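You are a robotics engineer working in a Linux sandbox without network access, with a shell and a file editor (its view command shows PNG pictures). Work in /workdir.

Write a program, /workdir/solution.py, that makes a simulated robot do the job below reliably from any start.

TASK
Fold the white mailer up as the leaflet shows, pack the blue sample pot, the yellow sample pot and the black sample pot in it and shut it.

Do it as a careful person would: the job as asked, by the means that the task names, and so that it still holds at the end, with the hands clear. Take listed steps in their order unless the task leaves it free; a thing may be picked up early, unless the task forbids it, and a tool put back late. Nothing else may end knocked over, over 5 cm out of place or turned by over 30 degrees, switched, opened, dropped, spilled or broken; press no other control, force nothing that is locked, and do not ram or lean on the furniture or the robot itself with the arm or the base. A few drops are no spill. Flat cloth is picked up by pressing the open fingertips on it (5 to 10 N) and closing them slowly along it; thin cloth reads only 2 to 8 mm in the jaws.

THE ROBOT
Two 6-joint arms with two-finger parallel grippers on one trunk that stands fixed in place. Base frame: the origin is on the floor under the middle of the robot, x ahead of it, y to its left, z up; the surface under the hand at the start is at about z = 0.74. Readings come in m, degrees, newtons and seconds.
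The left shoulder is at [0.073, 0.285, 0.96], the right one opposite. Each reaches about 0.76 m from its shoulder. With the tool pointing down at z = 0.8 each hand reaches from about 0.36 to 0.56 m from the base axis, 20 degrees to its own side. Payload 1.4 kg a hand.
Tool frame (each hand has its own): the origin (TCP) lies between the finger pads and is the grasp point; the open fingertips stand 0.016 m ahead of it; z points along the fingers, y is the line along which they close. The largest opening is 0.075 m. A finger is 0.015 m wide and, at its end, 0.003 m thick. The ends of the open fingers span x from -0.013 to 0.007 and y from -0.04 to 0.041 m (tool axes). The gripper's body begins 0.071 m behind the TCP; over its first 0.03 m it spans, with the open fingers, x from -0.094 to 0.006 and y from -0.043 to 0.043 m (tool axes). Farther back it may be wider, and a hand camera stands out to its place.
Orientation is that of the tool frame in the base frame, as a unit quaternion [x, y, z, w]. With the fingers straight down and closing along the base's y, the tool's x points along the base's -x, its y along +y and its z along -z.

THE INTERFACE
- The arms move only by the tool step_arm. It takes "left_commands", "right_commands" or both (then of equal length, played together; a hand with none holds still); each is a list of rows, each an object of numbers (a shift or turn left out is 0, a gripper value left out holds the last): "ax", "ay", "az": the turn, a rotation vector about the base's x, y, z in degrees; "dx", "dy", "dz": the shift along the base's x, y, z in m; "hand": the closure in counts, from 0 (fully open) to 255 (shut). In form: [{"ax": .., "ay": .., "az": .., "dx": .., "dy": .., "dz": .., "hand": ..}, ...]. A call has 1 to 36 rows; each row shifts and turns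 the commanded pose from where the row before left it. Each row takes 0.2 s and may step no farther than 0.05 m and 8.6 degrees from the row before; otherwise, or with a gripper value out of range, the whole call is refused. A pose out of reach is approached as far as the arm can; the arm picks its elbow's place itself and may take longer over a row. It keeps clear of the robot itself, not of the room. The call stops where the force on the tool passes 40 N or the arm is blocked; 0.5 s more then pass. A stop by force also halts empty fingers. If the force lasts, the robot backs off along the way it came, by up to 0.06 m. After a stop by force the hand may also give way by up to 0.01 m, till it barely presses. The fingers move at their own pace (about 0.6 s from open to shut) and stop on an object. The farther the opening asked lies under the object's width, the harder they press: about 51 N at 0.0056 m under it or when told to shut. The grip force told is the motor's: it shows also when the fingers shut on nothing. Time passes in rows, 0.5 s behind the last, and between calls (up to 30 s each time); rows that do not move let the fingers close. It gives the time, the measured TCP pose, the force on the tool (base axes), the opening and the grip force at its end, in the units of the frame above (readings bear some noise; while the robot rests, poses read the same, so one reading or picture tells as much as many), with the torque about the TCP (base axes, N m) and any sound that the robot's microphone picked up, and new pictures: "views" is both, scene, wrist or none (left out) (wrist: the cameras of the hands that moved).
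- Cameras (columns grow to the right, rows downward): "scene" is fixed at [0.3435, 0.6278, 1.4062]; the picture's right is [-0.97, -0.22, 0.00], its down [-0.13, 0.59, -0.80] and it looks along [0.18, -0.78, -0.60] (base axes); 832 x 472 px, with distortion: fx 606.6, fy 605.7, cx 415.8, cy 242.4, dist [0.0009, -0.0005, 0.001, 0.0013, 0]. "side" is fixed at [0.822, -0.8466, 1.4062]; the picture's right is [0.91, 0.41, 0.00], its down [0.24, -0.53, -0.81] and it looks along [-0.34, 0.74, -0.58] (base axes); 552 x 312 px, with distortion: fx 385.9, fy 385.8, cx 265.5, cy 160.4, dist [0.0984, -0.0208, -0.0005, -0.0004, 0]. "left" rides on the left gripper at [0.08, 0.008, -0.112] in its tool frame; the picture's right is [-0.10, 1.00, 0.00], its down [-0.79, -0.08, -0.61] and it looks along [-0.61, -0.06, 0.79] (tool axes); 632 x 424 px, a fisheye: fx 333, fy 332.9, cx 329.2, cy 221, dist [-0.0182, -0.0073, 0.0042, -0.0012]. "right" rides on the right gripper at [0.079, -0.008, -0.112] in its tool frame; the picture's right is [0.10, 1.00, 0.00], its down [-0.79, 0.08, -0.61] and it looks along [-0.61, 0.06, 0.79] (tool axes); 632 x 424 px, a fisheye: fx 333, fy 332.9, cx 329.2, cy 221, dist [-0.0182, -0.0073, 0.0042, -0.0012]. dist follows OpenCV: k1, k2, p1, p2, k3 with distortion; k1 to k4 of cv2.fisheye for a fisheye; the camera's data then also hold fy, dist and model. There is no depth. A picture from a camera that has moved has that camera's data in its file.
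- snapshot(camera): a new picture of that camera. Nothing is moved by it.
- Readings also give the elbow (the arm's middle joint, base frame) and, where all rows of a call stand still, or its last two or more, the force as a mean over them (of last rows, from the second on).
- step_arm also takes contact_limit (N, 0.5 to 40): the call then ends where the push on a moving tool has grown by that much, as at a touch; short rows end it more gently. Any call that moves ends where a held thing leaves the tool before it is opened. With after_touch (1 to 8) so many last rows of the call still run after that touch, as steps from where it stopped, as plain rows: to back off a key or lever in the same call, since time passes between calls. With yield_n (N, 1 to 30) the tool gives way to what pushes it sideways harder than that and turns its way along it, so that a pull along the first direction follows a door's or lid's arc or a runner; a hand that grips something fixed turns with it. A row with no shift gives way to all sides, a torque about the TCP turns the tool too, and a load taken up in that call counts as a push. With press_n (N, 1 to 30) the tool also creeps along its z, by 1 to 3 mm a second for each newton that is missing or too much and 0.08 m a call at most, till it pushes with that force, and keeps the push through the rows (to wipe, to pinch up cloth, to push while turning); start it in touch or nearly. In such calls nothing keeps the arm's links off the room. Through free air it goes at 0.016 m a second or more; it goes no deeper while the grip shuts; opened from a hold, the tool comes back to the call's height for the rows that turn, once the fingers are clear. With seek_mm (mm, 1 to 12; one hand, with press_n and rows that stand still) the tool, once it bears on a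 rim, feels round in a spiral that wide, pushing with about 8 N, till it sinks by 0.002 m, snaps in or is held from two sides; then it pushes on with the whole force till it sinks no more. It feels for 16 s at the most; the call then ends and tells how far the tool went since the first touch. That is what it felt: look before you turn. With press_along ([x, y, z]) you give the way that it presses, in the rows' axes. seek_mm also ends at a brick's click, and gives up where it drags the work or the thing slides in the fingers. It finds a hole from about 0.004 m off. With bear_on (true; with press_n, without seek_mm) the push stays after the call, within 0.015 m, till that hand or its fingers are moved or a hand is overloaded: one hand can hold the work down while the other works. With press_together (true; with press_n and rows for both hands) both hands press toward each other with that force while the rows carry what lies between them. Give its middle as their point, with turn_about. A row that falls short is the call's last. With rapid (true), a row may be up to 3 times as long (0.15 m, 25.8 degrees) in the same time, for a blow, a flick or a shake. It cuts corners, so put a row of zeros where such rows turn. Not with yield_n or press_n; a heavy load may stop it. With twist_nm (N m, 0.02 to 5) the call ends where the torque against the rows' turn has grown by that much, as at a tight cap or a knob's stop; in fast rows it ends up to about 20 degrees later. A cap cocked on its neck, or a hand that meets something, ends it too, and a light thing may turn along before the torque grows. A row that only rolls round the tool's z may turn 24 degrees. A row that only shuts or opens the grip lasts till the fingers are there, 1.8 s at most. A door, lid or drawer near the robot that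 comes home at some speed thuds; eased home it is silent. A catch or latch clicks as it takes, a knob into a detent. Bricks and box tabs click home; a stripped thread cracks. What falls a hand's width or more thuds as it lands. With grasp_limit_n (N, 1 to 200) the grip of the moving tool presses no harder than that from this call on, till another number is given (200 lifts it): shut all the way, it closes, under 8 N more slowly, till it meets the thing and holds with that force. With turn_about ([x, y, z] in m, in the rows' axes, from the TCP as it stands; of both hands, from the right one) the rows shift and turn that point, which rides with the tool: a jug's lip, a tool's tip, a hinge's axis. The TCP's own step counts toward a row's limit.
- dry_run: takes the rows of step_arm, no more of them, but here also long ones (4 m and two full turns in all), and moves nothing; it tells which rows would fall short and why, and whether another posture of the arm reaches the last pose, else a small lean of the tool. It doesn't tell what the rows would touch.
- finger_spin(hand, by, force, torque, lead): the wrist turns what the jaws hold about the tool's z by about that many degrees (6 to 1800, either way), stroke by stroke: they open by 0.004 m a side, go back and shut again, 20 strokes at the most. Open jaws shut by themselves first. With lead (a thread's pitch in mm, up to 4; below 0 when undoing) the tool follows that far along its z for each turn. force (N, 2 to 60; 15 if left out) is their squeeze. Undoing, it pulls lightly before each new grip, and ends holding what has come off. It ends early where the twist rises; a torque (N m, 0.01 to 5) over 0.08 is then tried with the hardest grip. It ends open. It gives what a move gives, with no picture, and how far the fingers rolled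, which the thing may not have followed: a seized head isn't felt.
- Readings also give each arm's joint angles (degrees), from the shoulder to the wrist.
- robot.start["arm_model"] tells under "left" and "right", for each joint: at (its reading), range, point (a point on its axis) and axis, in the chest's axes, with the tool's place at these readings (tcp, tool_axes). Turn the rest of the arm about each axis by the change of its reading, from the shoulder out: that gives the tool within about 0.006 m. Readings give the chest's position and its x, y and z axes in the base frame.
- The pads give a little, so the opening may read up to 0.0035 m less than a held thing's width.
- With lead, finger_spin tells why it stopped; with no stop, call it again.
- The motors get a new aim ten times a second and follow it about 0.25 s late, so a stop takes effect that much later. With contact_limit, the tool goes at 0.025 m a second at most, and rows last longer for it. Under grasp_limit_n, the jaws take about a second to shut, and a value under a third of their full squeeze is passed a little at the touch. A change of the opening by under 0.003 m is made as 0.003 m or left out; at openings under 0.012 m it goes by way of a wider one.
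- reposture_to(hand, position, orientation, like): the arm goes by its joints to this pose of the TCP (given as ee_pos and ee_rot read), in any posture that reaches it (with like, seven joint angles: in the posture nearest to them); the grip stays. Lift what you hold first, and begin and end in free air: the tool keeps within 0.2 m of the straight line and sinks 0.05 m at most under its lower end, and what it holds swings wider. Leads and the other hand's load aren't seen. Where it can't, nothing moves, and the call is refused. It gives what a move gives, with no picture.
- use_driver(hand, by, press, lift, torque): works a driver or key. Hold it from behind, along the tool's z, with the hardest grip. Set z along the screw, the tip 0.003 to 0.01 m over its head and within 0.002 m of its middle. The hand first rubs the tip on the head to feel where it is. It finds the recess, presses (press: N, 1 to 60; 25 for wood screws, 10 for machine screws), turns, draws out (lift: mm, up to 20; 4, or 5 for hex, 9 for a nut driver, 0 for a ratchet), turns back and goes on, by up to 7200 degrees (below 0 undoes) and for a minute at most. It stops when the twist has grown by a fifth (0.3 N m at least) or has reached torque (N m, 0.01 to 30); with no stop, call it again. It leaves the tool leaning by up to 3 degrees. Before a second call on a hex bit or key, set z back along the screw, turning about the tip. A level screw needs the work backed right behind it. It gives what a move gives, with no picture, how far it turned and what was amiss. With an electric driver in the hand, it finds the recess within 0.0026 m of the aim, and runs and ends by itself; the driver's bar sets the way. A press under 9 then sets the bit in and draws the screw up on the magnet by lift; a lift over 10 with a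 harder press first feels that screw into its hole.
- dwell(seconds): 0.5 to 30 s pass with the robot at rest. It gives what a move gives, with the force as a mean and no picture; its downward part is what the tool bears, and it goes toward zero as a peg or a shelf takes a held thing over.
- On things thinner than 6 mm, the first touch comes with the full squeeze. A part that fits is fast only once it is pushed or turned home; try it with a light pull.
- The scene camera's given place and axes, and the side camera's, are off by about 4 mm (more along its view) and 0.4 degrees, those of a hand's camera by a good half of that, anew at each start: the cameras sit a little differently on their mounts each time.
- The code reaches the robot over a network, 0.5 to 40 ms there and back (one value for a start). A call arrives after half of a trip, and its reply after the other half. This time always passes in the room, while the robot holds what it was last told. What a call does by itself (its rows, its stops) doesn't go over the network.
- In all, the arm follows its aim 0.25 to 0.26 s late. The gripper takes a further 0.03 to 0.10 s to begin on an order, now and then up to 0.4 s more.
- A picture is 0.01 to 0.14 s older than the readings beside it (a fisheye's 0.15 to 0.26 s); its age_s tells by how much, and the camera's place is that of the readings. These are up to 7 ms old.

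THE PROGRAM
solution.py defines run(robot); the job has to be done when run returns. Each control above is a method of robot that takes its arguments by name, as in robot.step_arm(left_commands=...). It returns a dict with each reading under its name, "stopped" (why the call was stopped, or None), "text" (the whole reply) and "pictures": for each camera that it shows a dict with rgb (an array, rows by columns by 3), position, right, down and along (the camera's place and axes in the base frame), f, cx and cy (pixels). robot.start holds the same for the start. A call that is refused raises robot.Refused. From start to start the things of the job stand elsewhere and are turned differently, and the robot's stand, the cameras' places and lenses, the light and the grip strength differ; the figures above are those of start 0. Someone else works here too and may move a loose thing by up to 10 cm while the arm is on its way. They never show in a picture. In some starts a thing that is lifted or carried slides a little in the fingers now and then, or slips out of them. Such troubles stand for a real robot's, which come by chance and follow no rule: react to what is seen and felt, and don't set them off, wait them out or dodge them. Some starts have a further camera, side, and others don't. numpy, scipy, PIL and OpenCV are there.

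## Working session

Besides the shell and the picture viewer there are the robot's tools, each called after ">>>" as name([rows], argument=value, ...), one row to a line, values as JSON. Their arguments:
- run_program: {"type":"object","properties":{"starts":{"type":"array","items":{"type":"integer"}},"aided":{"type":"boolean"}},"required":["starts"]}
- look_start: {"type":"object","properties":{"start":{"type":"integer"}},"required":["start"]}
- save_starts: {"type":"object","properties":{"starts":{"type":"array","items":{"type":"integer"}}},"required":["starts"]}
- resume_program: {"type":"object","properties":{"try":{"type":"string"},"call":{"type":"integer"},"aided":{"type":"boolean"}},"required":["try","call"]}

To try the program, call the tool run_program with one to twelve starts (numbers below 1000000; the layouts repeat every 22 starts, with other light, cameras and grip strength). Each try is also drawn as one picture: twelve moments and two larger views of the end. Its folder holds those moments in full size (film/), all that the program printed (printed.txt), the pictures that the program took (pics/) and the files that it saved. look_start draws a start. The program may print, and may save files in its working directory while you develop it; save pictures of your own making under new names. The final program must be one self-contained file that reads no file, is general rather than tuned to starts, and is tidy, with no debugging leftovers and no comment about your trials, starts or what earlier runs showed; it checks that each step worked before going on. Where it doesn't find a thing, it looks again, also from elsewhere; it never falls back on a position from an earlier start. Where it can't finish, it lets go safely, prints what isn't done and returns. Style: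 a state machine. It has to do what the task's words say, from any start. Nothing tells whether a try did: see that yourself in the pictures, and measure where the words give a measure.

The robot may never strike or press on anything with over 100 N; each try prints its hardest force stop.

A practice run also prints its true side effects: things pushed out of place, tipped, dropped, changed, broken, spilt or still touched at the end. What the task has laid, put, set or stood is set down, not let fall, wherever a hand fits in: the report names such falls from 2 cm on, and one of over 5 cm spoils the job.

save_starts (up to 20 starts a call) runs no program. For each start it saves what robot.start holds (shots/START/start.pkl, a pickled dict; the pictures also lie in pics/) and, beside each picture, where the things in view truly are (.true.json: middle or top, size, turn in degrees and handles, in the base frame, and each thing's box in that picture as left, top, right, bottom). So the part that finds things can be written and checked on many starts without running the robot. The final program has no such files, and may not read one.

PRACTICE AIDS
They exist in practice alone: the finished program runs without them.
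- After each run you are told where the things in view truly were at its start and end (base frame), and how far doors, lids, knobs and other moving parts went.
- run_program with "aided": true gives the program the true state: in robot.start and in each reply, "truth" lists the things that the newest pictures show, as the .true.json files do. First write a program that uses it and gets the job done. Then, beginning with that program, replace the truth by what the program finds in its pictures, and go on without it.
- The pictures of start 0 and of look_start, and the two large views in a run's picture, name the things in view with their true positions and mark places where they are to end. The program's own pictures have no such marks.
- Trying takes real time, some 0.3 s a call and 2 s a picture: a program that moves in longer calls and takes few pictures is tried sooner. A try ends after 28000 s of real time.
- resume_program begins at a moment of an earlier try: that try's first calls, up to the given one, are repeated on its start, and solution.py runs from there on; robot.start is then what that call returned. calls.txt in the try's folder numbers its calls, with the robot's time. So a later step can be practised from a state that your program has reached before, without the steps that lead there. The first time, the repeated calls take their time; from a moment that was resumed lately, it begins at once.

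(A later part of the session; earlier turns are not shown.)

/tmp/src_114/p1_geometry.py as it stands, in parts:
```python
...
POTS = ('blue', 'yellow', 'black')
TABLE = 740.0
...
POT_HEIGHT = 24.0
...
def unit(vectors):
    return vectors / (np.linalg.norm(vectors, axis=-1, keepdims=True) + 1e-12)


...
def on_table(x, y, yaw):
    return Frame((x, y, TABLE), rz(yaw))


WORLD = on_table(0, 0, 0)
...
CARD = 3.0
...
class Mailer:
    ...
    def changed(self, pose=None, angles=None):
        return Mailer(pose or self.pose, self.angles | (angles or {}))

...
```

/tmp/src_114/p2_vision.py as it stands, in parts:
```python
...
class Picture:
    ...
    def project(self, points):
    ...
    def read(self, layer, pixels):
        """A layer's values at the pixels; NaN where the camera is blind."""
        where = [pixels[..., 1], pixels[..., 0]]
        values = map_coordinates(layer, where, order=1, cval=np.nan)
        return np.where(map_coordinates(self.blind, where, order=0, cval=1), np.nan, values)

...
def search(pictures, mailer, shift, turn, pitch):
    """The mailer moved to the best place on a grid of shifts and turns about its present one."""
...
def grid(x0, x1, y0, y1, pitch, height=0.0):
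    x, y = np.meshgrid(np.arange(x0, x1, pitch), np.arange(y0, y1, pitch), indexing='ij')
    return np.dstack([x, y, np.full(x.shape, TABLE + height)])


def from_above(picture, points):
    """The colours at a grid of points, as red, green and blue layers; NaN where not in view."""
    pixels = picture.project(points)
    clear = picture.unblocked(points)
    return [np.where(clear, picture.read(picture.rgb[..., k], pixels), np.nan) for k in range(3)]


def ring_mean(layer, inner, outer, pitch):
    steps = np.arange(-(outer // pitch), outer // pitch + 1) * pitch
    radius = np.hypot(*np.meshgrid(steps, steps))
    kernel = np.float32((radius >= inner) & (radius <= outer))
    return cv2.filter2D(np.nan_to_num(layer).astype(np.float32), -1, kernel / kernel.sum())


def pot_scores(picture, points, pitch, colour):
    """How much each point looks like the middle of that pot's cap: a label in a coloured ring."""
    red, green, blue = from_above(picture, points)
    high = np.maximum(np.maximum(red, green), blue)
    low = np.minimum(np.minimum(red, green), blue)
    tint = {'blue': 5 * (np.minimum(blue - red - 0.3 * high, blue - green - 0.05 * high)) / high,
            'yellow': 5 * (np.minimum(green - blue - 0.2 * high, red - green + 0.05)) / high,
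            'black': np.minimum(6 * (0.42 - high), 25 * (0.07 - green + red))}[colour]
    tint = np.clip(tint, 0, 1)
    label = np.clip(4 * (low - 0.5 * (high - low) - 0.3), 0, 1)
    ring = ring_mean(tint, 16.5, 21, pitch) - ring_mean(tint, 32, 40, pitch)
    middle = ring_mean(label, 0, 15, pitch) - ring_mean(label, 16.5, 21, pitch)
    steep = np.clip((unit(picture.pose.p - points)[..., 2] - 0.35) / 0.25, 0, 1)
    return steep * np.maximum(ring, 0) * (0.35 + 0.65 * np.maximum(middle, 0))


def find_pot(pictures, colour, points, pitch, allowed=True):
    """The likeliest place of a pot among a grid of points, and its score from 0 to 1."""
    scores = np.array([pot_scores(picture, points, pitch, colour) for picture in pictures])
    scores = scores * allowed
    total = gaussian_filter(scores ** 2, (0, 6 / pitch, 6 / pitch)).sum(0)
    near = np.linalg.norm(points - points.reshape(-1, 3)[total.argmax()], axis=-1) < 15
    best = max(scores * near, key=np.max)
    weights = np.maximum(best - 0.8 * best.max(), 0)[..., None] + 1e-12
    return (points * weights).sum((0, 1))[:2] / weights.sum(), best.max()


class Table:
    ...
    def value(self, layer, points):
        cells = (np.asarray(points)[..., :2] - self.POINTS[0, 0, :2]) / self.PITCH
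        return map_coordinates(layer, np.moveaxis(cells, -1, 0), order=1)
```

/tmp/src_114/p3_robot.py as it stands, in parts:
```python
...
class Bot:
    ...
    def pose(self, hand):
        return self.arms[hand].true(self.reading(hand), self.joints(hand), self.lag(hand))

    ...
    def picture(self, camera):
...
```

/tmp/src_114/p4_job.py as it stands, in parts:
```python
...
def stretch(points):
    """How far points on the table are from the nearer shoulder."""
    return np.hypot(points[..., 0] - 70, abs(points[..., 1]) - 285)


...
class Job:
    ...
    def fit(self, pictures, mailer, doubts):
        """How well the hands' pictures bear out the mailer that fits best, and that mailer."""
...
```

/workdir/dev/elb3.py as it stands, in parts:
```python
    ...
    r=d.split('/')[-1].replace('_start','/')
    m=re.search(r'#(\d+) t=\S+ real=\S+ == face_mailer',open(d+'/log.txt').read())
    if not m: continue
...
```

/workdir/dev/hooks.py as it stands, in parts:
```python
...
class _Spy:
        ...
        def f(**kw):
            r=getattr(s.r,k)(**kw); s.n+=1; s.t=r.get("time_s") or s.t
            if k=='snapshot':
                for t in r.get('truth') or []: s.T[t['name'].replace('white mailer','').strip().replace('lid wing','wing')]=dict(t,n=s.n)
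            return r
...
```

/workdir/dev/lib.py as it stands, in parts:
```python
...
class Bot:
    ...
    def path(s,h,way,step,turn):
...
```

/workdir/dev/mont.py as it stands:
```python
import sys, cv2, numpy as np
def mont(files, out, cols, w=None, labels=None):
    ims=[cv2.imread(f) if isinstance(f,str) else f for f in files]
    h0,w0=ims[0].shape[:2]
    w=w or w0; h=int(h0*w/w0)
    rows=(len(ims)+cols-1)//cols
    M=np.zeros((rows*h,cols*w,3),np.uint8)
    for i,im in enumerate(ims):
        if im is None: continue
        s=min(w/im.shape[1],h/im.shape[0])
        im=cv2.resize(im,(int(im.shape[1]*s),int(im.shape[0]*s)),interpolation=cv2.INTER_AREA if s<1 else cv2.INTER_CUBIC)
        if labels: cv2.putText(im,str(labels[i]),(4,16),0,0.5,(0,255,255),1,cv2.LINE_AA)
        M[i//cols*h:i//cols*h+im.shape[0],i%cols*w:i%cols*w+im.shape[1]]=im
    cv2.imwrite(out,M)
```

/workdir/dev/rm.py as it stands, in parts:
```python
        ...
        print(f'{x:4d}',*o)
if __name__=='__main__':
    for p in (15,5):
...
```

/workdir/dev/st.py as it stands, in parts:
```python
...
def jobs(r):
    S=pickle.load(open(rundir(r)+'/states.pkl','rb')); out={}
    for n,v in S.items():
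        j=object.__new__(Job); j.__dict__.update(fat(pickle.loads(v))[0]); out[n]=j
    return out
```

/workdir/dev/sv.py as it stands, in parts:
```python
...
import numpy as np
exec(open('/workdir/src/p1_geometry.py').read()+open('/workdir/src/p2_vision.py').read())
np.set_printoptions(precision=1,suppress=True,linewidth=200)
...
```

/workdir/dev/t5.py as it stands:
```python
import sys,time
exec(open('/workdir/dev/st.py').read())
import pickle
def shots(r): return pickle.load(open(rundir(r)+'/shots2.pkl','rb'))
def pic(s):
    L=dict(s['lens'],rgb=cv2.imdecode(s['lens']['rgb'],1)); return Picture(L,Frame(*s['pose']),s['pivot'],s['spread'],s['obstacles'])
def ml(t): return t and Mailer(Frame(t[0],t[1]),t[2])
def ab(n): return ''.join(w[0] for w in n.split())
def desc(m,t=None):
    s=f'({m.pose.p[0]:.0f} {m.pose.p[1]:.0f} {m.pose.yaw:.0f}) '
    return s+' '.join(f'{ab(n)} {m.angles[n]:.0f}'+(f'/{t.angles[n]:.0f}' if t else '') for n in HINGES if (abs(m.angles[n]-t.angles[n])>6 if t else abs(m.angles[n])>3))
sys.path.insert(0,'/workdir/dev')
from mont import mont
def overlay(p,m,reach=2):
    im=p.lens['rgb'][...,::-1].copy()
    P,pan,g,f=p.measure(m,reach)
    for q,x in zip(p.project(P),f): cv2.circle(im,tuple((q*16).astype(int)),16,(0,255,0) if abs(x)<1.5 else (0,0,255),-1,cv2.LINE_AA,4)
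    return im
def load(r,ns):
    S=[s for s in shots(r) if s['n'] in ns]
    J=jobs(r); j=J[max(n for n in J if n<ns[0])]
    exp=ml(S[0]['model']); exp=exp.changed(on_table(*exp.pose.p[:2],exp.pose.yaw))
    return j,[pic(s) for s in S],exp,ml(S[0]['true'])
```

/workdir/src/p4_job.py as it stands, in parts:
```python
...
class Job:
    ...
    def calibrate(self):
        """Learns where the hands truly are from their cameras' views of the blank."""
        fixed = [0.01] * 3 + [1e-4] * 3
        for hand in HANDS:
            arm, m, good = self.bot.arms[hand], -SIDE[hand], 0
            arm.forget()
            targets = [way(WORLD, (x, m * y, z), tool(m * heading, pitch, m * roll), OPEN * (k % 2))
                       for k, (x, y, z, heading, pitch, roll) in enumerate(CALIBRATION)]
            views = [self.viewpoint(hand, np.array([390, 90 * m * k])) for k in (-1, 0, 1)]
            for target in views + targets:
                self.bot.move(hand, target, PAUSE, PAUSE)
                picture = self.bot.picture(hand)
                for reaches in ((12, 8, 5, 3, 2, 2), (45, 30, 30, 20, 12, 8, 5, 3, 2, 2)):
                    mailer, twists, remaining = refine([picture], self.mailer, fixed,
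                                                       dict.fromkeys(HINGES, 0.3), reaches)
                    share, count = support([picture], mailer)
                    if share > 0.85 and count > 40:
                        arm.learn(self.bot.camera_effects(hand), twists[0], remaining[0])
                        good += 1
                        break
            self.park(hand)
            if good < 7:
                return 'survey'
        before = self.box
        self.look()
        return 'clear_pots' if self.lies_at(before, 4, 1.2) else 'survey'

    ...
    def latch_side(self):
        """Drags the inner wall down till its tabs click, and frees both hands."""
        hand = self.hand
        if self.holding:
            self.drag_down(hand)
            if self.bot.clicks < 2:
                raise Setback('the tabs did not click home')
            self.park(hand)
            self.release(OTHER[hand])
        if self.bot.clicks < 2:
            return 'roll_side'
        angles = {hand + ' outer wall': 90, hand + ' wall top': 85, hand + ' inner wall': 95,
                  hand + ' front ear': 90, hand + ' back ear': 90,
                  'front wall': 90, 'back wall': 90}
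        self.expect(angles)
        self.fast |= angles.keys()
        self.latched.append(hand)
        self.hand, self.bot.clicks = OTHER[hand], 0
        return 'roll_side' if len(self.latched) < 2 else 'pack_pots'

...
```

View /workdir/dev/m1.png

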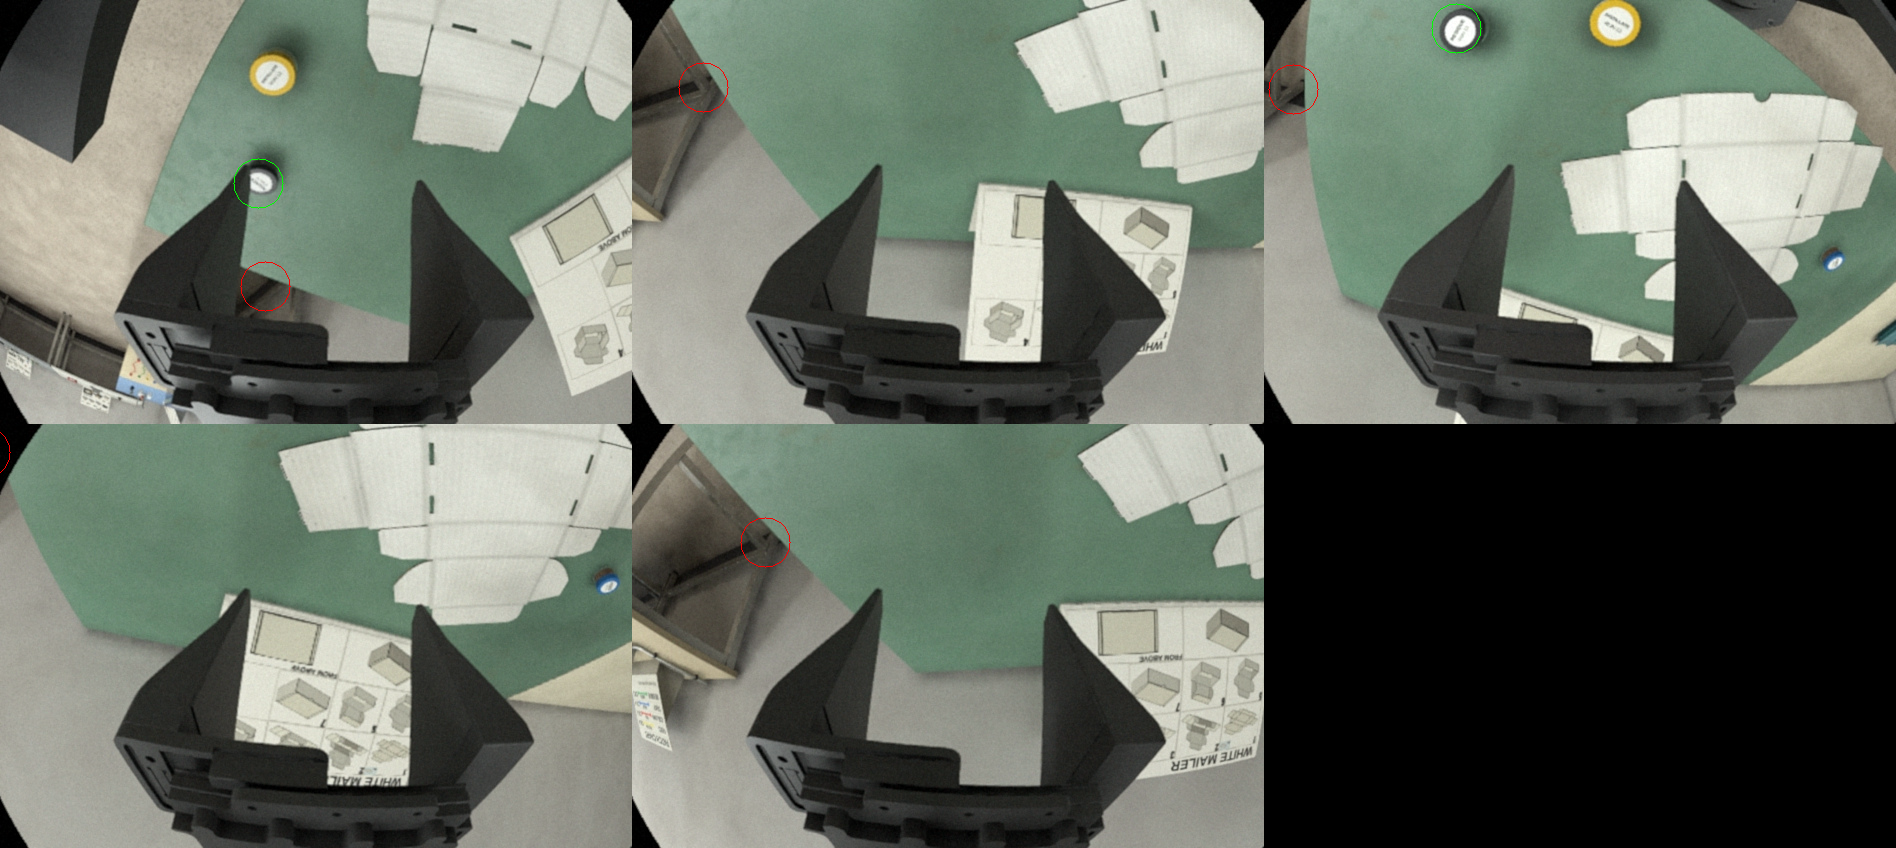

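```bash
cd /workdir; ls runs | sed 's/_start.*//' | sort -n | uniq -c | tail -20; nproc; cat dev/st.py | head -40; grep -n "pots far" dev/*.py | head
```

```text
      1 095
      1 096
      1 097
      1 098
      1 099
     12 100
      1 101
     12 102
     12 103
      1 104
     12 105
      1 106
      1 107
      1 108
      1 109
      1 110
      1 111
      1 112
      1 113
     12 114
2
import sys,pickle,glob,numpy as np
exec(''.join(open(f).read() for f in sorted(glob.glob('/workdir/src/p*.py'))))
np.set_printoptions(precision=1,suppress=True,linewidth=200)
def fat(o):
    if type(o) is dict and '__c' in o: x=object.__new__(globals()[o['__c']]); x.__dict__.update(fat(o['d'])); return x
    if type(o) is dict: return {k:fat(v) for k,v in o.items()}
    if type(o) in(list,tuple): return type(o)(map(fat,o))
    return o
def rundir(r):
    n,_,s=r.partition('/'); return sorted(glob.glob(f'/workdir/runs/{int(n):03d}_start{s or "*"}'))[-1]
def jobs(r):
    S=pickle.load(open(rundir(r)+'/states.pkl','rb')); out={}
    for n,v in S.items():
        j=object.__new__(Job); j.__dict__.update(fat(pickle.loads(v))[0]); out[n]=j
    return out
dev/hooks.py:75:    print(f'  #{s.bot.robot.n} pots far',s.table.far,*[f'{c}{_f(p)}'+(f'err{_f(p-(G@(np.array(T[c+" sample pot"]["centre"])*1000))[:2])}' if c+' sample pot' in T else '') for c,p in s.pots.items()])
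```

```bash
cd /workdir; cat > dev/t30.py <<'E'
exec(open('/workdir/dev/t5.py').read())
import re,os
from multiprocessing import Pool
def parts(picture, points, pitch, colour, layers):
    red, green, blue = layers
    high = np.maximum(np.maximum(red, green), blue)
    low = np.minimum(np.minimum(red, green), blue)
    tint = {'blue': 5 * (np.minimum(blue - red - 0.3 * high, blue - green - 0.05 * high)) / high,
            'yellow': 5 * (np.minimum(green - blue - 0.2 * high, red - green + 0.05)) / high,
            'black': np.minimum(6 * (0.42 - high), 25 * (0.07 - green + red))}[colour]
    tint = np.clip(tint, 0, 1)
    label = np.clip(4 * (low - 0.5 * (high - low) - 0.3), 0, 1)
    ring = ring_mean(tint, 16.5, 21, pitch) - ring_mean(tint, 32, 40, pitch)
    middle = ring_mean(label, 0, 15, pitch) - ring_mean(label, 16.5, 21, pitch)
    steep = np.clip((unit(picture.pose.p - points)[..., 2] - 0.35) / 0.25, 0, 1)
    return steep,np.maximum(ring,0),np.maximum(middle,0)
def one(d):
    r=os.path.basename(d).replace('_start','/')
    try: S=shots(r); J=jobs(r)
    except Exception as e: return []
    out=[]
    lines=[l for l in open(d+'/log.txt') if 'pots far' in l]
    for l in lines[:1]+lines[1:][-1:]:
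        n=int(re.search(r'#(\d+)',l)[1])
        T={c:np.array([float(a),float(b)])-[float(e),float(f)] for c,a,b,e,f in re.findall(r'(\w+)\((-?\d+) (-?\d+)\)err\((-?\d+) (-?\d+)\)',l)}
        by={s['n']:s for s in S}; ns=[]; k=n
        while k in by and by[k]['cam']=='scene' and k-1 in by and k-2 in by: ns=[k-2,k-1,k]+ns; k-=4
        later=[J[m] for m in sorted(J) if m>=n and J[m].table is not None]
        if not later or not ns: continue
        table=later[0].table
        points = grid(150, 800, -650, 650, 2.5, POT_HEIGHT)
        ins=table.value(table.inside,points)
        P=[pic(by[k]) for k in ns]; L=[from_above(p,points) for p in P]
        for c,t in T.items():
            A=np.array([parts(p,points,2.5,c,x) for p,x in zip(P,L)])
            dist=np.linalg.norm(points[...,:2]-t,axis=-1)
            row=[r,n,c,t,float(table.value(table.inside,t[None])[0]),len(P)]
            for base,edge in ((0.35,5),(0.35,20),(0.1,5),(0.1,20)):
                sc=A[:,0]*A[:,1]*(base+(1-base)*A[:,2])*((ins>edge)&(stretch(points)<700))
                tot=gaussian_filter(sc**2,(0,2.4,2.4)).sum(0)
                row.append((float(sc[:,dist<15].max()),float(sc[:,dist>45].max()),float(tot[dist<15].max()),float(tot[dist>45].max())))
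            row.append(sc[:,dist<15].max(1))
            out.append(row)
    return out
if __name__=='__main__':
    D=sorted(d for d in glob.glob('/workdir/runs/*') if os.path.basename(d)[:3] in('100','102','103','105','114'))
    R=sum(Pool(2).map(one,D,1),[])
    pickle.dump(R,open('/tmp/t30.pkl','wb'))
E
time python3 dev/t30.py; cat > /tmp/b.py <<'E'
import pickle,numpy as np
np.set_printoptions(precision=2,suppress=True,linewidth=200)
R=pickle.load(open('/tmp/t30.pkl','rb'))
print(len(R),'inside min',np.sort([r[4] for r in R])[:6])
for c in('blue','yellow','black'):
    Q=[r for r in R if r[2]==c]
    for v in range(4):
        A=np.array([r[6+v] for r in Q])
        print(c,v,'true low',np.sort(A[:,0])[:5],'med %.2f'%np.median(A[:,0]),'false hi',np.sort(A[:,1])[-5:],'ratio',np.sort(A[:,2]/(A[:,3]+1e-9))[:5])
for r in sorted(R,key=lambda r:r[6][0])[:12]: print(r[:6],r[-1])
E
python3 /tmp/b.py
```

```text
338 inside min [42.   42.77 45.   45.   48.   51.54]
blue 0 true low [0.41 0.72 0.75 0.78 0.78] med 0.93 false hi [0.06 0.07 0.07 0.07 0.07] ratio [14.28 22.34 28.51 28.69 30.13]
blue 1 true low [0.41 0.72 0.75 0.78 0.78] med 0.93 false hi [0.06 0.07 0.07 0.07 0.07] ratio [14.28 22.34 28.51 28.69 30.13]
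blue 2 true low [0.4  0.7  0.72 0.77 0.77] med 0.92 false hi [0.02 0.02 0.02 0.02 0.03] ratio [ 79.7  156.15 277.24 282.56 289.14]
blue 3 true low [0.4  0.7  0.72 0.77 0.77] med 0.92 false hi [0.02 0.02 0.02 0.02 0.03] ratio [ 79.7  156.15 277.24 282.56 289.14]
yellow 0 true low [0.42 0.42 0.44 0.44 0.45] med 0.78 false hi [0.1  0.1  0.1  0.11 0.11] ratio [2.81 6.43 7.18 7.8  9.47]
yellow 1 true low [0.42 0.42 0.44 0.44 0.45] med 0.78 false hi [0.1  0.1  0.1  0.11 0.11] ratio [2.81 6.43 7.18 7.8  9.47]
yellow 2 true low [0.4  0.41 0.42 0.42 0.43] med 0.77 false hi [0.04 0.04 0.04 0.04 0.05] ratio [19.16 47.45 58.59 61.59 75.63]
yellow 3 true low [0.4  0.41 0.42 0.42 0.43] med 0.77 false hi [0.04 0.04 0.04 0.04 0.05] ratio [19.16 47.45 58.59 61.59 75.63]
black 0 true low [0.22 0.22 0.24 0.25 0.26] med 0.51 false hi [0.3  0.3  0.3  0.31 0.31] ratio [0.3  1.12 1.12 1.15 1.2 ]
black 1 true low [0.22 0.22 0.24 0.25 0.26] med 0.51 false hi [0.3  0.3  0.3  0.31 0.31] ratio [0.66 1.12 1.12 1.15 1.2 ]
black 2 true low [0.16 0.16 0.19 0.21 0.22] med 0.50 false hi [0.16 0.16 0.17 0.19 0.22] ratio [2.32 3.45 3.93 4.2  4.22]
black 3 true low [0.16 0.16 0.19 0.21 0.22] med 0.50 false hi [0.16 0.16 0.17 0.19 0.22] ratio [2.32 3.45 3.93 4.2  4.22]
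['100/56', 91, 'black', array([ 706., -178.]), 342.0, 15] [0.   0.16 0.15 0.   0.09 0.15 0.   0.15 0.15 0.01 0.11 0.15 0.   0.1  0.16]
['102/56', 91, 'black', array([ 708., -174.]), 351.0, 15] [0.   0.15 0.15 0.   0.08 0.15 0.   0.13 0.15 0.01 0.11 0.15 0.   0.1  0.16]
['102/73', 468, 'black', array([ 659., -360.]), 115.0, 15] [0.   0.   0.   0.   0.17 0.   0.   0.   0.   0.   0.22 0.   0.   0.2  0.  ]
['105/95', 91, 'black', array([ 675., -259.]), 226.0, 15] [0.   0.18 0.14 0.   0.14 0.14 0.   0.19 0.14 0.   0.15 0.15 0.   0.16 0.15]
['103/86', 91, 'black', array([ 651., -261.]), 299.0, 15] [0.   0.2  0.1  0.   0.15 0.1  0.   0.21 0.1  0.   0.17 0.1  0.   0.16 0.1 ]
['114/100', 91, 'black', array([ 715., -170.]), 350.0, 15] [0.   0.16 0.21 0.   0.07 0.22 0.   0.14 0.21 0.01 0.13 0.21 0.   0.1  0.22]
['103/78', 91, 'black', array([ 713., -173.]), 347.0, 15] [0.   0.19 0.22 0.   0.12 0.21 0.   0.14 0.21 0.01 0.13 0.21 0.   0.11 0.21]
['100/64', 91, 'black', array([ 656., -259.]), 311.0, 15] [0.   0.24 0.18 0.   0.19 0.17 0.   0.23 0.12 0.   0.2  0.19 0.   0.2  0.18]
['100/61', 91, 'black', array([ 601., -178.]), 332.0, 15] [0.   0.21 0.15 0.02 0.18 0.14 0.   0.23 0.14 0.02 0.24 0.14 0.   0.19 0.14]
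['114/108', 91, 'black', array([ 649., -260.]), 305.0, 15] [0.   0.27 0.14 0.   0.23 0.14 0.   0.26 0.14 0.   0.28 0.14 0.   0.22 0.14]
['103/86', 145, 'black', array([ 588., -324.]), 236.0, 15] [0.   0.25 0.07 0.   0.26 0.08 0.01 0.   0.07 0.   0.27 0.08 0.   0.25 0.08]
['114/105', 91, 'black', array([ 593., -168.]), 332.0, 15] [0.   0.3  0.24 0.02 0.21 0.   0.   0.27 0.   0.04 0.26 0.   0.   0.23 0.  ]
real	2m1.380s
user	3m43.015s
sys	0m4.781s
```

```bash
cd /workdir; cat > /tmp/a.py <<'E'
exec(open('/workdir/dev/t30.py').read().split("def one")[0])
R=pickle.load(open('/tmp/t30.pkl','rb'))
Q=[r for r in sorted(R,key=lambda r:r[6][0]) if r[2]=='black'][:40:3]
rows=[]
for r in Q:
    by={s['n']:s for s in shots(r[0])}; ns=[]; k=r[1]
    while k in by and by[k]['cam']=='scene' and k-1 in by and k-2 in by: ns=[k-2,k-1,k]+ns; k-=4
    pts=grid(*r[3][0]+[-50,50],*r[3][1]+[-50,50],1,POT_HEIGHT)
    order=np.argsort(-r[-1])[:3]; row=[]; txt=''
    for i in order:
        p=pic(by[ns[i]]); L=from_above(p,pts); A=parts(p,pts,1,'black',L)
        k=np.unravel_index(((A[0]*A[1]*(0.1+0.9*A[2]))[35:65,35:65]).argmax(),(30,30)); k=(k[0]+35,k[1]+35)
        txt+=f' {by[ns[i]]["cam"]} s{A[0][k]:.2f} r{A[1][k]:.2f} m{A[2][k]:.2f}'
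        row.append(cv2.resize(np.uint8(np.clip(np.nan_to_num(np.dstack(L[::-1]))*230,0,255)),None,fx=1.5,fy=1.5))
    print(r[0],r[3],txt); rows.append(np.vstack(row))
cv2.imwrite('dev/m1.png',np.hstack(rows[:12]))
E
python3 /tmp/a.py
```

```text
100/56 [ 706. -178.]  right s0.78 r0.38 m0.50 scene s0.93 r0.37 m0.40 scene s0.93 r0.37 m0.40
105/95 [ 675. -259.]  right s0.87 r0.41 m0.50 right s0.82 r0.38 m0.55 right s0.67 r0.38 m0.63
103/78 [ 713. -173.]  scene s1.00 r0.41 m0.47 scene s1.00 r0.41 m0.46 scene s1.00 r0.37 m0.52
114/108 [ 649. -260.]  right s0.80 r0.44 m0.85 right s0.91 r0.41 m0.77 right s0.94 r0.43 m0.62
102/68 [597. -92.]  right s1.00 r0.44 m0.64 right s0.79 r0.40 m0.60 right s0.72 r0.39 m0.53
103/78 [ 549. -469.]  right s1.00 r0.41 m0.84 right s1.00 r0.40 m0.75 right s1.00 r0.40 m0.74
105/93 [ 580. -397.]  right s1.00 r0.43 m0.82 right s1.00 r0.38 m0.78 right s1.00 r0.35 m0.78
103/83 [ 589. -172.]  right s0.96 r0.44 m0.84 right s1.00 r0.40 m0.85 right s0.86 r0.41 m0.86
105/90 [ 576. -328.]  right s1.00 r0.50 m0.87 right s1.00 r0.45 m0.81 right s1.00 r0.47 m0.77
114/99 [ 584. -393.]  right s1.00 r0.46 m0.92 scene s0.63 r0.00 m0.00 scene s0.63 r0.00 m0.00
103/87 [ 562. -475.]  right s1.00 r0.50 m0.83 right s1.00 r0.44 m0.74 scene s1.00 r0.46 m0.59
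102/71 [ 512. -149.]  right s1.00 r0.46 m0.92 right s1.00 r0.42 m0.91 left s0.33 r0.20 m0.59
105/93 [ 504. -151.]  right s1.00 r0.48 m0.91 right s1.00 r0.47 m0.89 left s0.32 r0.14 m0.33
102/56 [ 509. -416.]  right s1.00 r0.53 m0.88 right s1.00 r0.41 m0.52 scene s0.66 r0.29 m0.38
```

View /workdir/dev/m1.png

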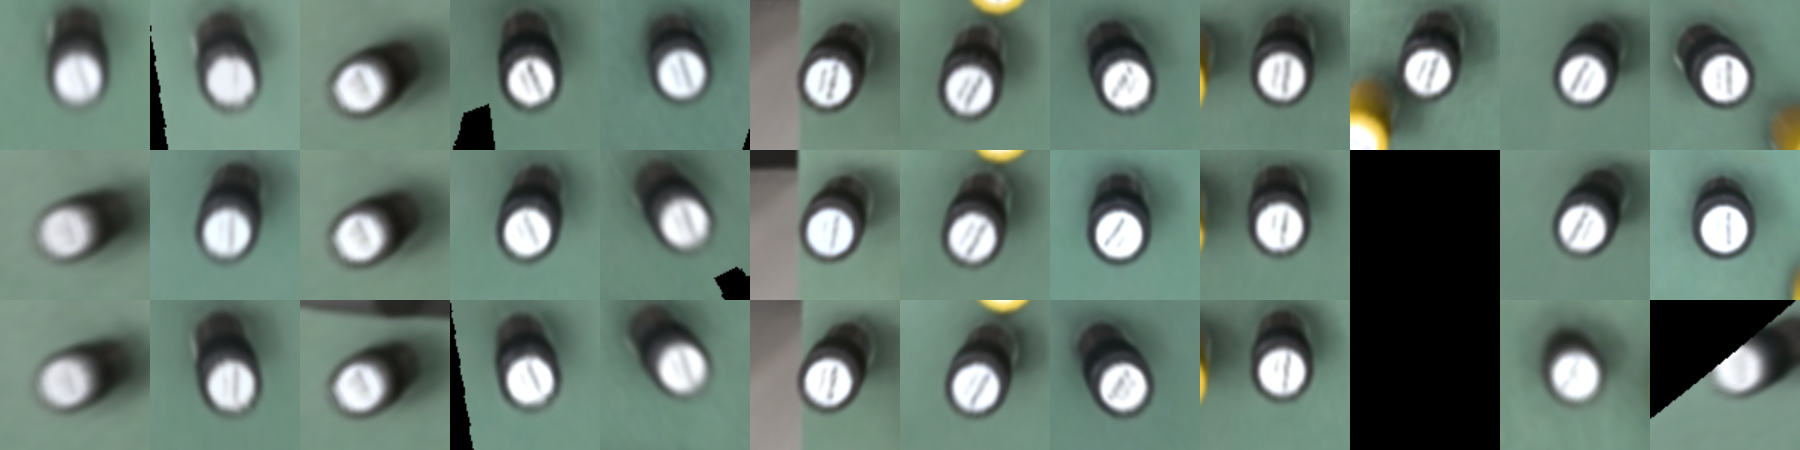

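```bash
cd /workdir; python3 - <<'E'
s=open('dev/t30.py').read()
s=s.replace("for base,edge in ((0.35,5),(0.35,20),(0.1,5),(0.1,20)):","for f in (lambda r,m:r*(0.35+0.65*m),lambda r,m:np.sqrt(r*m),lambda r,m:np.sqrt(r)*m,lambda r,m:np.minimum(1.8*r,1)*m):")
s=s.replace("A[:,0]*A[:,1]*(base+(1-base)*A[:,2])*((ins>edge)","A[:,0]*f(A[:,1],A[:,2])*((ins>20)")
s=s.replace("row.append(sc[:,dist<15].max(1))","row.append(sc[:,dist<15].max(1)); k=np.unravel_index((sc*(dist>45)).argmax(),sc.shape); row.append((ns[k[0]],points[k[1:]][:2],A[k[0],:,k[1],k[2]]))")
open('dev/t30.py','w').write(s)
E
python3 dev/t30.py; sed -i '$d' /tmp/b.py; cat >> /tmp/b.py <<'E'
for r in sorted(R,key=lambda r:-r[9][1])[:10]: print(r[:4],r[-1])
E
python3 /tmp/b.py
```

```text
338 inside min [42.   42.77 45.   45.   48.   51.54]
blue 0 true low [0.41 0.72 0.75 0.78 0.78] med 0.93 false hi [0.06 0.07 0.07 0.07 0.07] ratio [14.28 22.34 28.51 28.69 30.13]
blue 1 true low [0.63 0.83 0.83 0.85 0.87] med 0.96 false hi [0.09 0.1  0.11 0.11 0.14] ratio [45.62 54.54 83.67 85.31 86.72]
blue 2 true low [0.6  0.79 0.81 0.83 0.83] med 0.94 false hi [0.03 0.04 0.04 0.04 0.07] ratio [139.94 236.34 286.07 307.3  329.31]
blue 3 true low [0.7  0.92 0.94 0.94 0.94] med 0.98 false hi [0.02 0.02 0.02 0.02 0.04] ratio [160.79 443.95 792.9  898.54 947.78]
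yellow 0 true low [0.42 0.42 0.44 0.44 0.45] med 0.78 false hi [0.1  0.1  0.1  0.11 0.11] ratio [2.81 6.43 7.18 7.8  9.47]
yellow 1 true low [0.54 0.57 0.57 0.57 0.6 ] med 0.87 false hi [0.14 0.15 0.17 0.17 0.18] ratio [12.61 17.62 18.71 19.25 20.15]
yellow 2 true low [0.49 0.52 0.54 0.54 0.55] med 0.85 false hi [0.08 0.08 0.09 0.09 0.1 ] ratio [26.58 28.15 47.71 48.97 71.98]
yellow 3 true low [0.61 0.68 0.7  0.71 0.72] med 0.97 false hi [0.04 0.05 0.05 0.06 0.07] ratio [ 74.84  80.07 140.69 183.63 198.99]
black 0 true low [0.22 0.22 0.24 0.25 0.26] med 0.51 false hi [0.3  0.3  0.3  0.31 0.31] ratio [0.66 1.12 1.12 1.15 1.2 ]
black 1 true low [0.36 0.36 0.39 0.4  0.42] med 0.70 false hi [0.37 0.37 0.39 0.41 0.41] ratio [1.39 1.68 1.88 1.89 2.  ]
black 2 true low [0.24 0.24 0.29 0.31 0.31] med 0.67 false hi [0.26 0.27 0.29 0.29 0.29] ratio [2.38 2.39 2.57 2.82 2.9 ]
black 3 true low [0.25 0.26 0.31 0.33 0.34] med 0.87 false hi [0.25 0.25 0.28 0.31 0.35] ratio [2.89 4.13 4.62 4.65 4.7 ]
['100/55', 83, 'black', array([ 337., -300.])] (83, array([410., -90.]), array([0.87, 0.46, 0.49]))
['103/85', 83, 'black', array([ 350., -435.])] (83, array([335. , 112.5]), array([1.  , 0.37, 0.47]))
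['100/64', 91, 'black', array([ 656., -259.])] (83, array([327.5, 102.5]), array([1.  , 0.36, 0.43]))
['114/107', 95, 'black', array([ 351., -436.])] (91, array([412.5,  92.5]), array([1.  , 0.32, 0.44]))
['103/78', 145, 'black', array([ 549., -469.])] (145, array([352.5, 182.5]), array([1.  , 0.34, 0.4 ]))
['114/99', 87, 'black', array([ 337., -309.])] (87, array([395. ,  77.5]), array([1.  , 0.28, 0.48]))
['103/78', 91, 'black', array([ 713., -173.])] (91, array([352.5, 185. ]), array([1.  , 0.36, 0.36]))
['102/73', 468, 'black', array([ 659., -360.])] (464, array([335. , -82.5]), array([1.  , 0.22, 0.57]))
['114/105', 91, 'black', array([ 593., -168.])] (83, array([392.5,   0. ]), array([1.  , 0.48, 0.25]))
['114/119', 381, 'black', array([ 558., -367.])] (381, array([425.,  40.]), array([1. , 0.3, 0.4]))
```

```bash
cd /workdir; cat > /tmp/a.py <<'E'
exec(open('/workdir/dev/t30.py').read().split("def one")[0])
R=pickle.load(open('/tmp/t30.pkl','rb'))
Q=sorted(R,key=lambda r:-r[9][1])[:12]
rows=[]
for r in Q:
    by={s['n']:s for s in shots(r[0])}; n,q,_=r[-1]
    p=pic(by[n]); pts=grid(*q[0]+[-75,75],*q[1]+[-75,75],1,POT_HEIGHT)
    L=from_above(p,pts); u,v=p.project(np.r_[q,TABLE+24]).astype(int)
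    im=np.pad(p.lens['rgb'][...,::-1],((75,75),(75,75),(0,0)))[v:v+150,u:u+150]
    print(by[n]['cam'],end=' ')
    rows.append(np.vstack([np.uint8(np.clip(np.nan_to_num(np.dstack(L[::-1]))*230,0,255)),im]))
cv2.imwrite('dev/m1.png',np.hstack(rows[:12]))
E
python3 /tmp/a.py; grep -n -A32 'def picture' src/p3_robot.py; grep -n -B2 -A14 'def bulk\|def obstacles\|def spheres' src/p3_robot.py
```

```text
scene scene scene scene scene scene scene scene scene scene scene scene 325:    def picture(self, camera):
326-        data = self.robot.snapshot(camera=camera)['pictures'][camera]
327-        axes = Rotation.from_matrix(np.transpose([data['right'], data['down'], data['along']]))
328-        pose = Frame(1000 * np.array(data['position']), axes.as_matrix())
329-        obstacles = [sphere for hand in HANDS if hand != camera for sphere in self.spheres(hand)]
330-        if camera not in HANDS:
331-            return Picture(data, pose, pose.p, np.diag([6] * 3 + [0.008] * 3) ** 2, obstacles)
332-        arm, effects, tcp = self.arms[camera], self.camera_effects(camera), self.reading(camera).p
333-        twist = effects @ arm.errors
334-        spread = effects @ arm.covariance @ effects.T + arm.NOISE
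335-        return Picture(data, pose.nudged(twist, tcp), tcp + twist[:3], spread, obstacles)
336-
337-
311-        self.state = self.robot.dwell(seconds=seconds)
312-
313:    def spheres(self, hand):
314-        """Spheres that roughly fill a hand and its arm."""
315-        pose = self.pose(hand)
316-        places = self.arms[hand].links(self.joints(hand))[2]
317-        joints = [pose @ (-42, 0, -200), places[3], places[2] + [0, 0, 30], places[1]]
318-        return [(pose @ centre, radius) for centre, radius in self.HAND_SHAPE] + [
319-            (a + (b - a) * share, 55) for a, b in zip(joints, joints[1:])
320-            for share in (0.25, 0.5, 0.75, 1)]
321-
322-    def camera_effects(self, hand):
323-        return self.arms[hand].effects(self.joints(hand), self.lag(hand), camera=True)
324-
325-    def picture(self, camera):
326-        data = self.robot.snapshot(camera=camera)['pictures'][camera]
327-        axes = Rotation.from_matrix(np.transpose([data['right'], data['down'], data['along']]))
```

View /workdir/dev/m1.png

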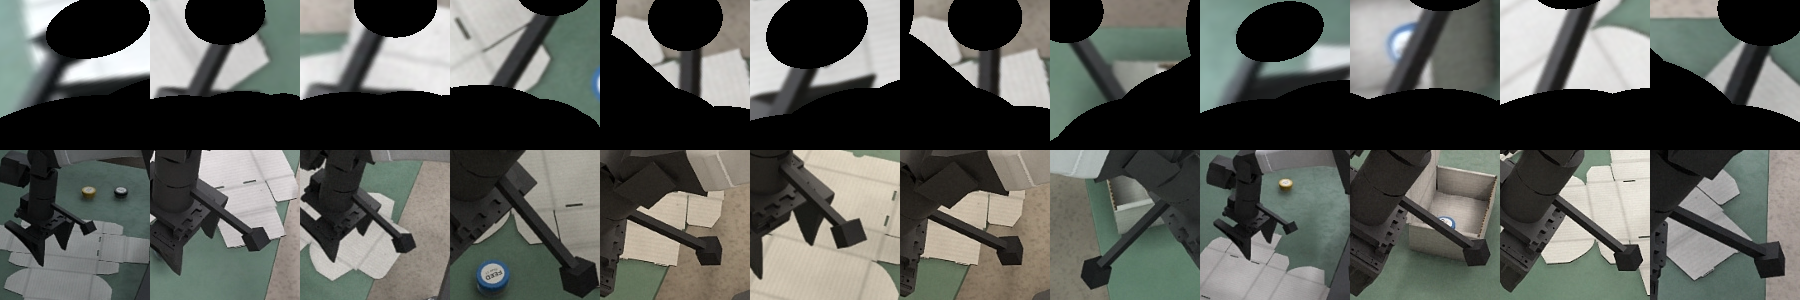

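```bash
cd /workdir; grep -n -A3 'HAND_SHAPE =' src/p3_robot.py; sed -n 1,140p src/p3_robot.py
```

```text
158:    HAND_SHAPE = [((-8, 0, -8), 25), ((-30, 0, -45), 50), ((-42, 0, -100), 62),
159-                  ((-42, 0, -170), 55), ((85, 0, -120), 22)]
160-
161-    def __init__(self, robot):
# ---------------------------------------------------------------- the robot

JOINTS = [0, 1, 3, 4, 5, 6]
STIFFNESS = np.array([75e3, 75e3, 75e3, 11e3, 11e3, 10e3])  # of the joints, N mm per radian

Way = namedtuple('Way', 'pose jaws step force lever', defaults=(None,) * 5)


class Setback(Exception):
    """A step went wrong in a way that letting go and trying again may mend."""


def way(frame, point, axes, jaws=None, push=None, step=None, lever=TIP):
    """The tool's point lever at a point of the frame, pressing with push; jaws is the opening."""
    axes = frame.R @ axes
    force = None if push is None else frame.R @ push
    return Way(Frame(frame @ point - axes @ lever, axes), jaws, step, force, lever)


def jaws(opening):
    return Way(jaws=opening)


PAUSE = Way()
Row = namedtuple('Row', 'command jaws way')


def between(start, end, step, turn):
    """Evenly spaced poses after start up to end, at most step and turn apart."""
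    twist = start.twist_to(end)
    count = int(np.ceil(max(np.linalg.norm(twist[:3]) / step,
                            np.degrees(np.linalg.norm(twist[3:])) / turn, 0.5) - 1e-3))
    return [start.nudged(twist * k / count) for k in range(1, count + 1)]


def remaining(ways, first):
    """The waypoints from that one on, the first of them with the pose and opening then due."""
    if first == len(ways):
        return []
    due = ways[0]
    for target in ways[1:first + 1]:
        due = (target if target.pose else due)._replace(
            jaws=due.jaws if target.jaws is None else target.jaws)
    return [due, *ways[first + 1:]]


def leaning_out(target, hand):
    """The waypoint with the wrist a little farther from the other arm."""
    twist = np.array([0, 0, 0, -0.1 * SIDE[hand], 0, 0])
    return target._replace(pose=target.pose and target.pose.nudged(twist, target.pose @ TIP))


class Arm:
    """An arm's kinematics, with a learnt linear model of how far the tool is off its readings."""
    SPREAD = np.r_[[0.025] * 6, [10] * 3, [0.015] * 3, [0.001] * 3, [0.003] * 6, [0.25] * 6,
                   [1] * 12, [2.5] * 3, [0.004] * 3]
    NOISE = np.diag([0.8] * 3 + [0.002] * 3) ** 2

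    def __init__(self, start, hand):
        model = start['arm_model'][hand]
        chest = np.array(start['chest position'])
        self.zero = np.radians(model['at'])[JOINTS]
        self.low, self.high = np.radians(model['range'])[JOINTS].T
        self.points = 1000 * (chest + model['point'])[JOINTS]
        self.axes = unit(np.array(model['axis'])[JOINTS])
        self.tool = Frame(1000 * (chest + model['tcp']),
                          Rotation.from_matrix(np.transpose(model['tool_axes'])).as_matrix())
        self.forget()

    def forget(self):
        self.errors = np.zeros(len(self.SPREAD))
        self.covariance = np.diag(self.SPREAD ** 2)

    def links(self, q):
        """The tool's pose, its Jacobian, and each joint's place and link frame."""
        link, places, links = Frame(), [], []
        for point, axis, angle in zip(self.points, self.axes, q - self.zero):
            places.append(link @ point)
            turn = rot(axis * angle)
            link = link @ Frame(point - turn @ point, turn)
            links.append(link)
        pose = link @ self.tool
        axes = np.array([link.R @ axis for link, axis in zip(links, self.axes)])
        return pose, np.vstack([np.cross(axes, pose.p - places).T, axes.T]), places, links

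    def solve(self, pose, q=None):
        """Joint angles for a pose, and the degrees left to their limits (below 0: out of reach)."""
        q = self.zero if q is None else q
        weights = np.array([1, 1, 1, 200, 200, 200])
        for _ in range(50):
            now, jacobian = self.links(q)[:2]
            error, jacobian = weights * now.twist_to(pose), weights[:, None] * jacobian
            if np.linalg.norm(error) < 0.05:
                return q, np.degrees(np.minimum(q - self.low, self.high - q).min())
            step = np.linalg.solve(jacobian.T @ jacobian + 100 * np.eye(6), jacobian.T @ error)
            q = np.clip(q + step / max(1, abs(step).max() / 0.4), self.low - 0.2, self.high + 0.2)
        return q, -90

    def effects(self, q, lag=np.zeros(6), camera=False):
        """The twist of the tool (or of its camera) per unit of each error in the model."""
        pose, jacobian, places, links = self.links(q)
        masses = [(1, 1.4, (places[1] + places[2]) / 2), (2, 1.0, (places[2] + places[3]) / 2),
                  (3, 0.8, places[4]), (5, 0.8, pose @ (-30, 0, -100))]
        torques = np.array([
            sum(jacobian[3:, j] @ np.cross(centre - places[j], [0, 0, -0.0098 * mass])
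                for link, mass, centre in masses if j <= link) for j in range(6)])

        def shifts(axes):
            return np.vstack([axes, np.zeros((3, 3))])

        def turns(centre, axes):
            return np.vstack([np.cross(axes.T, pose.p - centre).T, axes])

        sag, play = jacobian * torques, jacobian * np.tanh(torques / 0.05)
        return np.hstack([jacobian, shifts(np.eye(3)), turns(places[0], np.eye(3)),
                          sag[:, 1:4] * [1, 1, 3], sag[:, 3:], play[:, 3:], jacobian * lag,
                          *[shifts(link.R) for link in links[:4]], camera * shifts(pose.R),
                          camera * turns(pose @ (80, 0, -112), pose.R)])

    def true(self, reading, q, lag=np.zeros(6)):
        return reading.nudged(self.effects(q, lag) @ self.errors)

    def command_for(self, pose, q):
        """The reading at which the tool truly has the pose, and the joint angles there."""
        for _ in range(2):
            q = self.solve(pose.nudged(-self.effects(q) @ self.errors), q)[0]
        return pose.nudged(-self.effects(q) @ self.errors), q

    def spared(self, pose, q):
        """The pose, tilted about the fingertips as far as the wrist's range demands."""
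        excess = q - np.clip(q, self.low + 0.05, self.high - 0.05)
        wrist = [joint for joint in (3, 4) if excess[joint]]
        if not wrist:
            return pose
        tilts = np.vstack([np.cross(np.eye(3), -pose.R @ TIP).T, np.eye(3)])
        gains = np.linalg.lstsq(self.links(q)[1], tilts, rcond=None)[0]
        tilt = np.linalg.lstsq(gains[wrist], -excess[wrist], rcond=None)[0]
        return pose.nudged(np.r_[0, 0, 0, np.clip(tilt, -0.15, 0.15)], pose @ TIP)

    def loaded(self, target, q):
```

```bash
cd /workdir; cat > dev/t31.py <<'E'
exec(open('/workdir/dev/t5.py').read())
import re,os
from multiprocessing import Pool
old=pot_scores
src=open('/workdir/src/p2_vision.py').read()
src=src[src.index('def pot_scores'):src.index('def find_pot')].replace('def pot_scores','def new').replace("steep * np.maximum(ring, 0) * (0.35 + 0.65 * np.maximum(middle, 0))","steep * np.clip(1.8 * ring, 0, 1) * np.maximum(middle, 0)")
exec(src)
def one(d):
    global pot_scores
    r=os.path.basename(d).replace('_start','/')
    S=shots(r); out=[]; by={s['n']:s for s in S}
    L=open(d+'/log.txt').read().split('\n'); st=None; first=False
    states=[(int(m[1]),m[2]) for l in L for m in [re.match(r'#(\d+) t=.*== (\w+)',l)] if m]
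    J=jobs(r)
    for (n,name),(n2,_) in zip(states,states[1:]):
        if name not in('pack_pots','clear_pots'): continue
        ns=[k for k in range(n+1,n2+1) if k in by]
        if name=='pack_pots' and len(ns)>1 and n2 in J:
            P=[pic(by[k]) for k in ns[:2]]; m=J[n].mailer.changed(J[n].box)
            sh,m=J[n].fit(P,m,{})
            box=on_table(*m.pose.p[:2],m.pose.yaw)
            row=['packed',r,n,sorted(J[n].put_in)]
            for f in(old,new):
                pot_scores=f; res={}
                points = grid(-90, 90, -115, 115, 1.5, POT_HEIGHT + CARD) - WORLD.p
                free, points = (abs(points[..., :2]) < [45, 70]).all(-1), box @ points
                for c in POTS:
                    place, score = find_pot(P, c, points, 1.5, free); res[c]=round(float(score),2)
                    if c in J[n].put_in and score>0.19: free &= np.linalg.norm(points[..., :2] - place, axis=-1) > 32
                row.append(res)
            if sh>0.5: out.append(row)
        for k in ns:
            if k-1 not in by and k+1 not in by and by[k]['cam']!='scene':
                p=pic(by[k]); c0=(p.pose.p+p.pose.R[:,2]*0)[:2]; c0=p.pivot[:2]
                pts=grid(*c0[0]+[-60,100],*c0[1]+[-80,80],1.5,POT_HEIGHT); res=[]
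                for f in(old,new):
                    pot_scores=f; res.append({c:find_pot([p],c,pts,1.5) for c in POTS})
                out.append(['pick',r,k,res])
    return out
if __name__=='__main__':
    D=sorted(d for d in glob.glob('/workdir/runs/*') if os.path.basename(d)[:3] in('103','105','114'))
    R=sum(Pool(2).map(one,D,1),[])
    pickle.dump(R,open('/tmp/t31.pkl','wb'))
E
time python3 dev/t31.py; cat > /tmp/c.py <<'E'
import pickle,numpy as np
np.set_printoptions(precision=2,suppress=True,linewidth=200)
R=pickle.load(open('/tmp/t31.pkl','rb'))
for c in('blue','yellow','black'):
  for v in(0,1):
    a=np.sort([r[4+v][c] for r in R if r[0]=='packed' and c in r[3]]); b=np.sort([r[4+v][c] for r in R if r[0]=='packed' and c not in r[3]])
    print('packed',c,v,'in',a[:7],np.median(a),'out',b[-5:])
  a=np.array([(r[3][0][c][1],r[3][1][c][1],np.linalg.norm(r[3][0][c][0]-r[3][1][c][0])) for r in R if r[0]=='pick'])
  t=a[:,1]>0.3
  print('pick',c,t.sum(),'old',np.sort(a[t,0])[:5],'new',np.sort(a[t,1])[:5],'diff',np.sort(a[t,2])[-5:],'else old',np.sort(a[~t,0])[-4:],'new',np.sort(a[~t,1])[-4:])
E
python3 /tmp/c.py
```

```text
multiprocessing.pool.RemoteTraceback: 
"""
Traceback (most recent call last):
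  File "/workdir/dev/t31.py", line 22, in one
    row=['packed',r,n,sorted(J[n].put_in)]
                             ^^^^^^^^^^^
AttributeError: 'Job' object has no attribute 'put_in'
"""

The above exception was the direct cause of the following exception:

Traceback (most recent call last):
  File "/workdir/dev/t31.py", line 42, in <module>
    R=sum(Pool(2).map(one,D,1),[])
          ~~~~~~~~~~~^^^^^^^^^
AttributeError: 'Job' object has no attribute 'put_in'

real	0m33.002s
user	0m59.290s
sys	0m0.763s
Traceback (most recent call last):
  File "/tmp/c.py", line 3, in <module>
    R=pickle.load(open('/tmp/t31.pkl','rb'))
                  ~~~~^^^^^^^^^^^^^^^^^^^^^
FileNotFoundError: [Errno 2] No such file or directory: '/tmp/t31.pkl'
```

```bash
cd /workdir; sed -i "s/in('103','105','114')/in('105','114')/; s/and n2 in J:/and n2 in J and hasattr(J[n],'put_in'):/" dev/t31.py; time python3 dev/t31.py;  python3 /tmp/c.py
```

```text
packed blue 0 in [0.65 0.66 0.67 0.68 0.68 0.68 0.68] 0.76 out [0. 0. 0. 0. 0.]
packed blue 1 in [0.84 0.85 0.85 0.86 0.86 0.86 0.86] 0.93 out [0. 0. 0. 0. 0.]
pick blue 39 old [0.9  0.91 0.91 0.91 0.92] new [0.93 0.95 0.95 0.95 0.95] diff [0.71 0.71 0.72 0.77 0.77] else old [0. 0. 0. 0.] new [0. 0. 0. 0.]
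packed yellow 0 in [0.59 0.67 0.82 0.83 0.83 0.83 0.84] 0.9 out [0. 0. 0. 0. 0.]
packed yellow 1 in [0.85 0.86 0.95 0.96 0.96 0.96 0.97] 0.97 out [0. 0. 0. 0. 0.]
pick yellow 53 old [0.3  0.39 0.81 0.81 0.81] new [0.4  0.65 0.93 0.95 0.96] diff [1.03 1.07 1.27 1.31 1.95] else old [0.   0.   0.16 0.24] new [0.   0.   0.   0.03]
packed black 0 in [0.36 0.4  0.42 0.44 0.45 0.45 0.45] 0.51 out [0.09 0.09 0.09 0.1  0.1 ]
packed black 1 in [0.55 0.66 0.67 0.73 0.74 0.74 0.75] 0.8200000000000001 out [0.07 0.07 0.07 0.07 0.08]
pick black 53 old [0.25 0.27 0.27 0.27 0.27] new [0.32 0.38 0.38 0.39 0.44] diff [1.01 1.09 2.99 3.83 6.18] else old [0.2  0.22 0.23 0.25] new [0.24 0.25 0.27 0.28]
real	0m28.062s
user	0m52.894s
sys	0m0.449s
```

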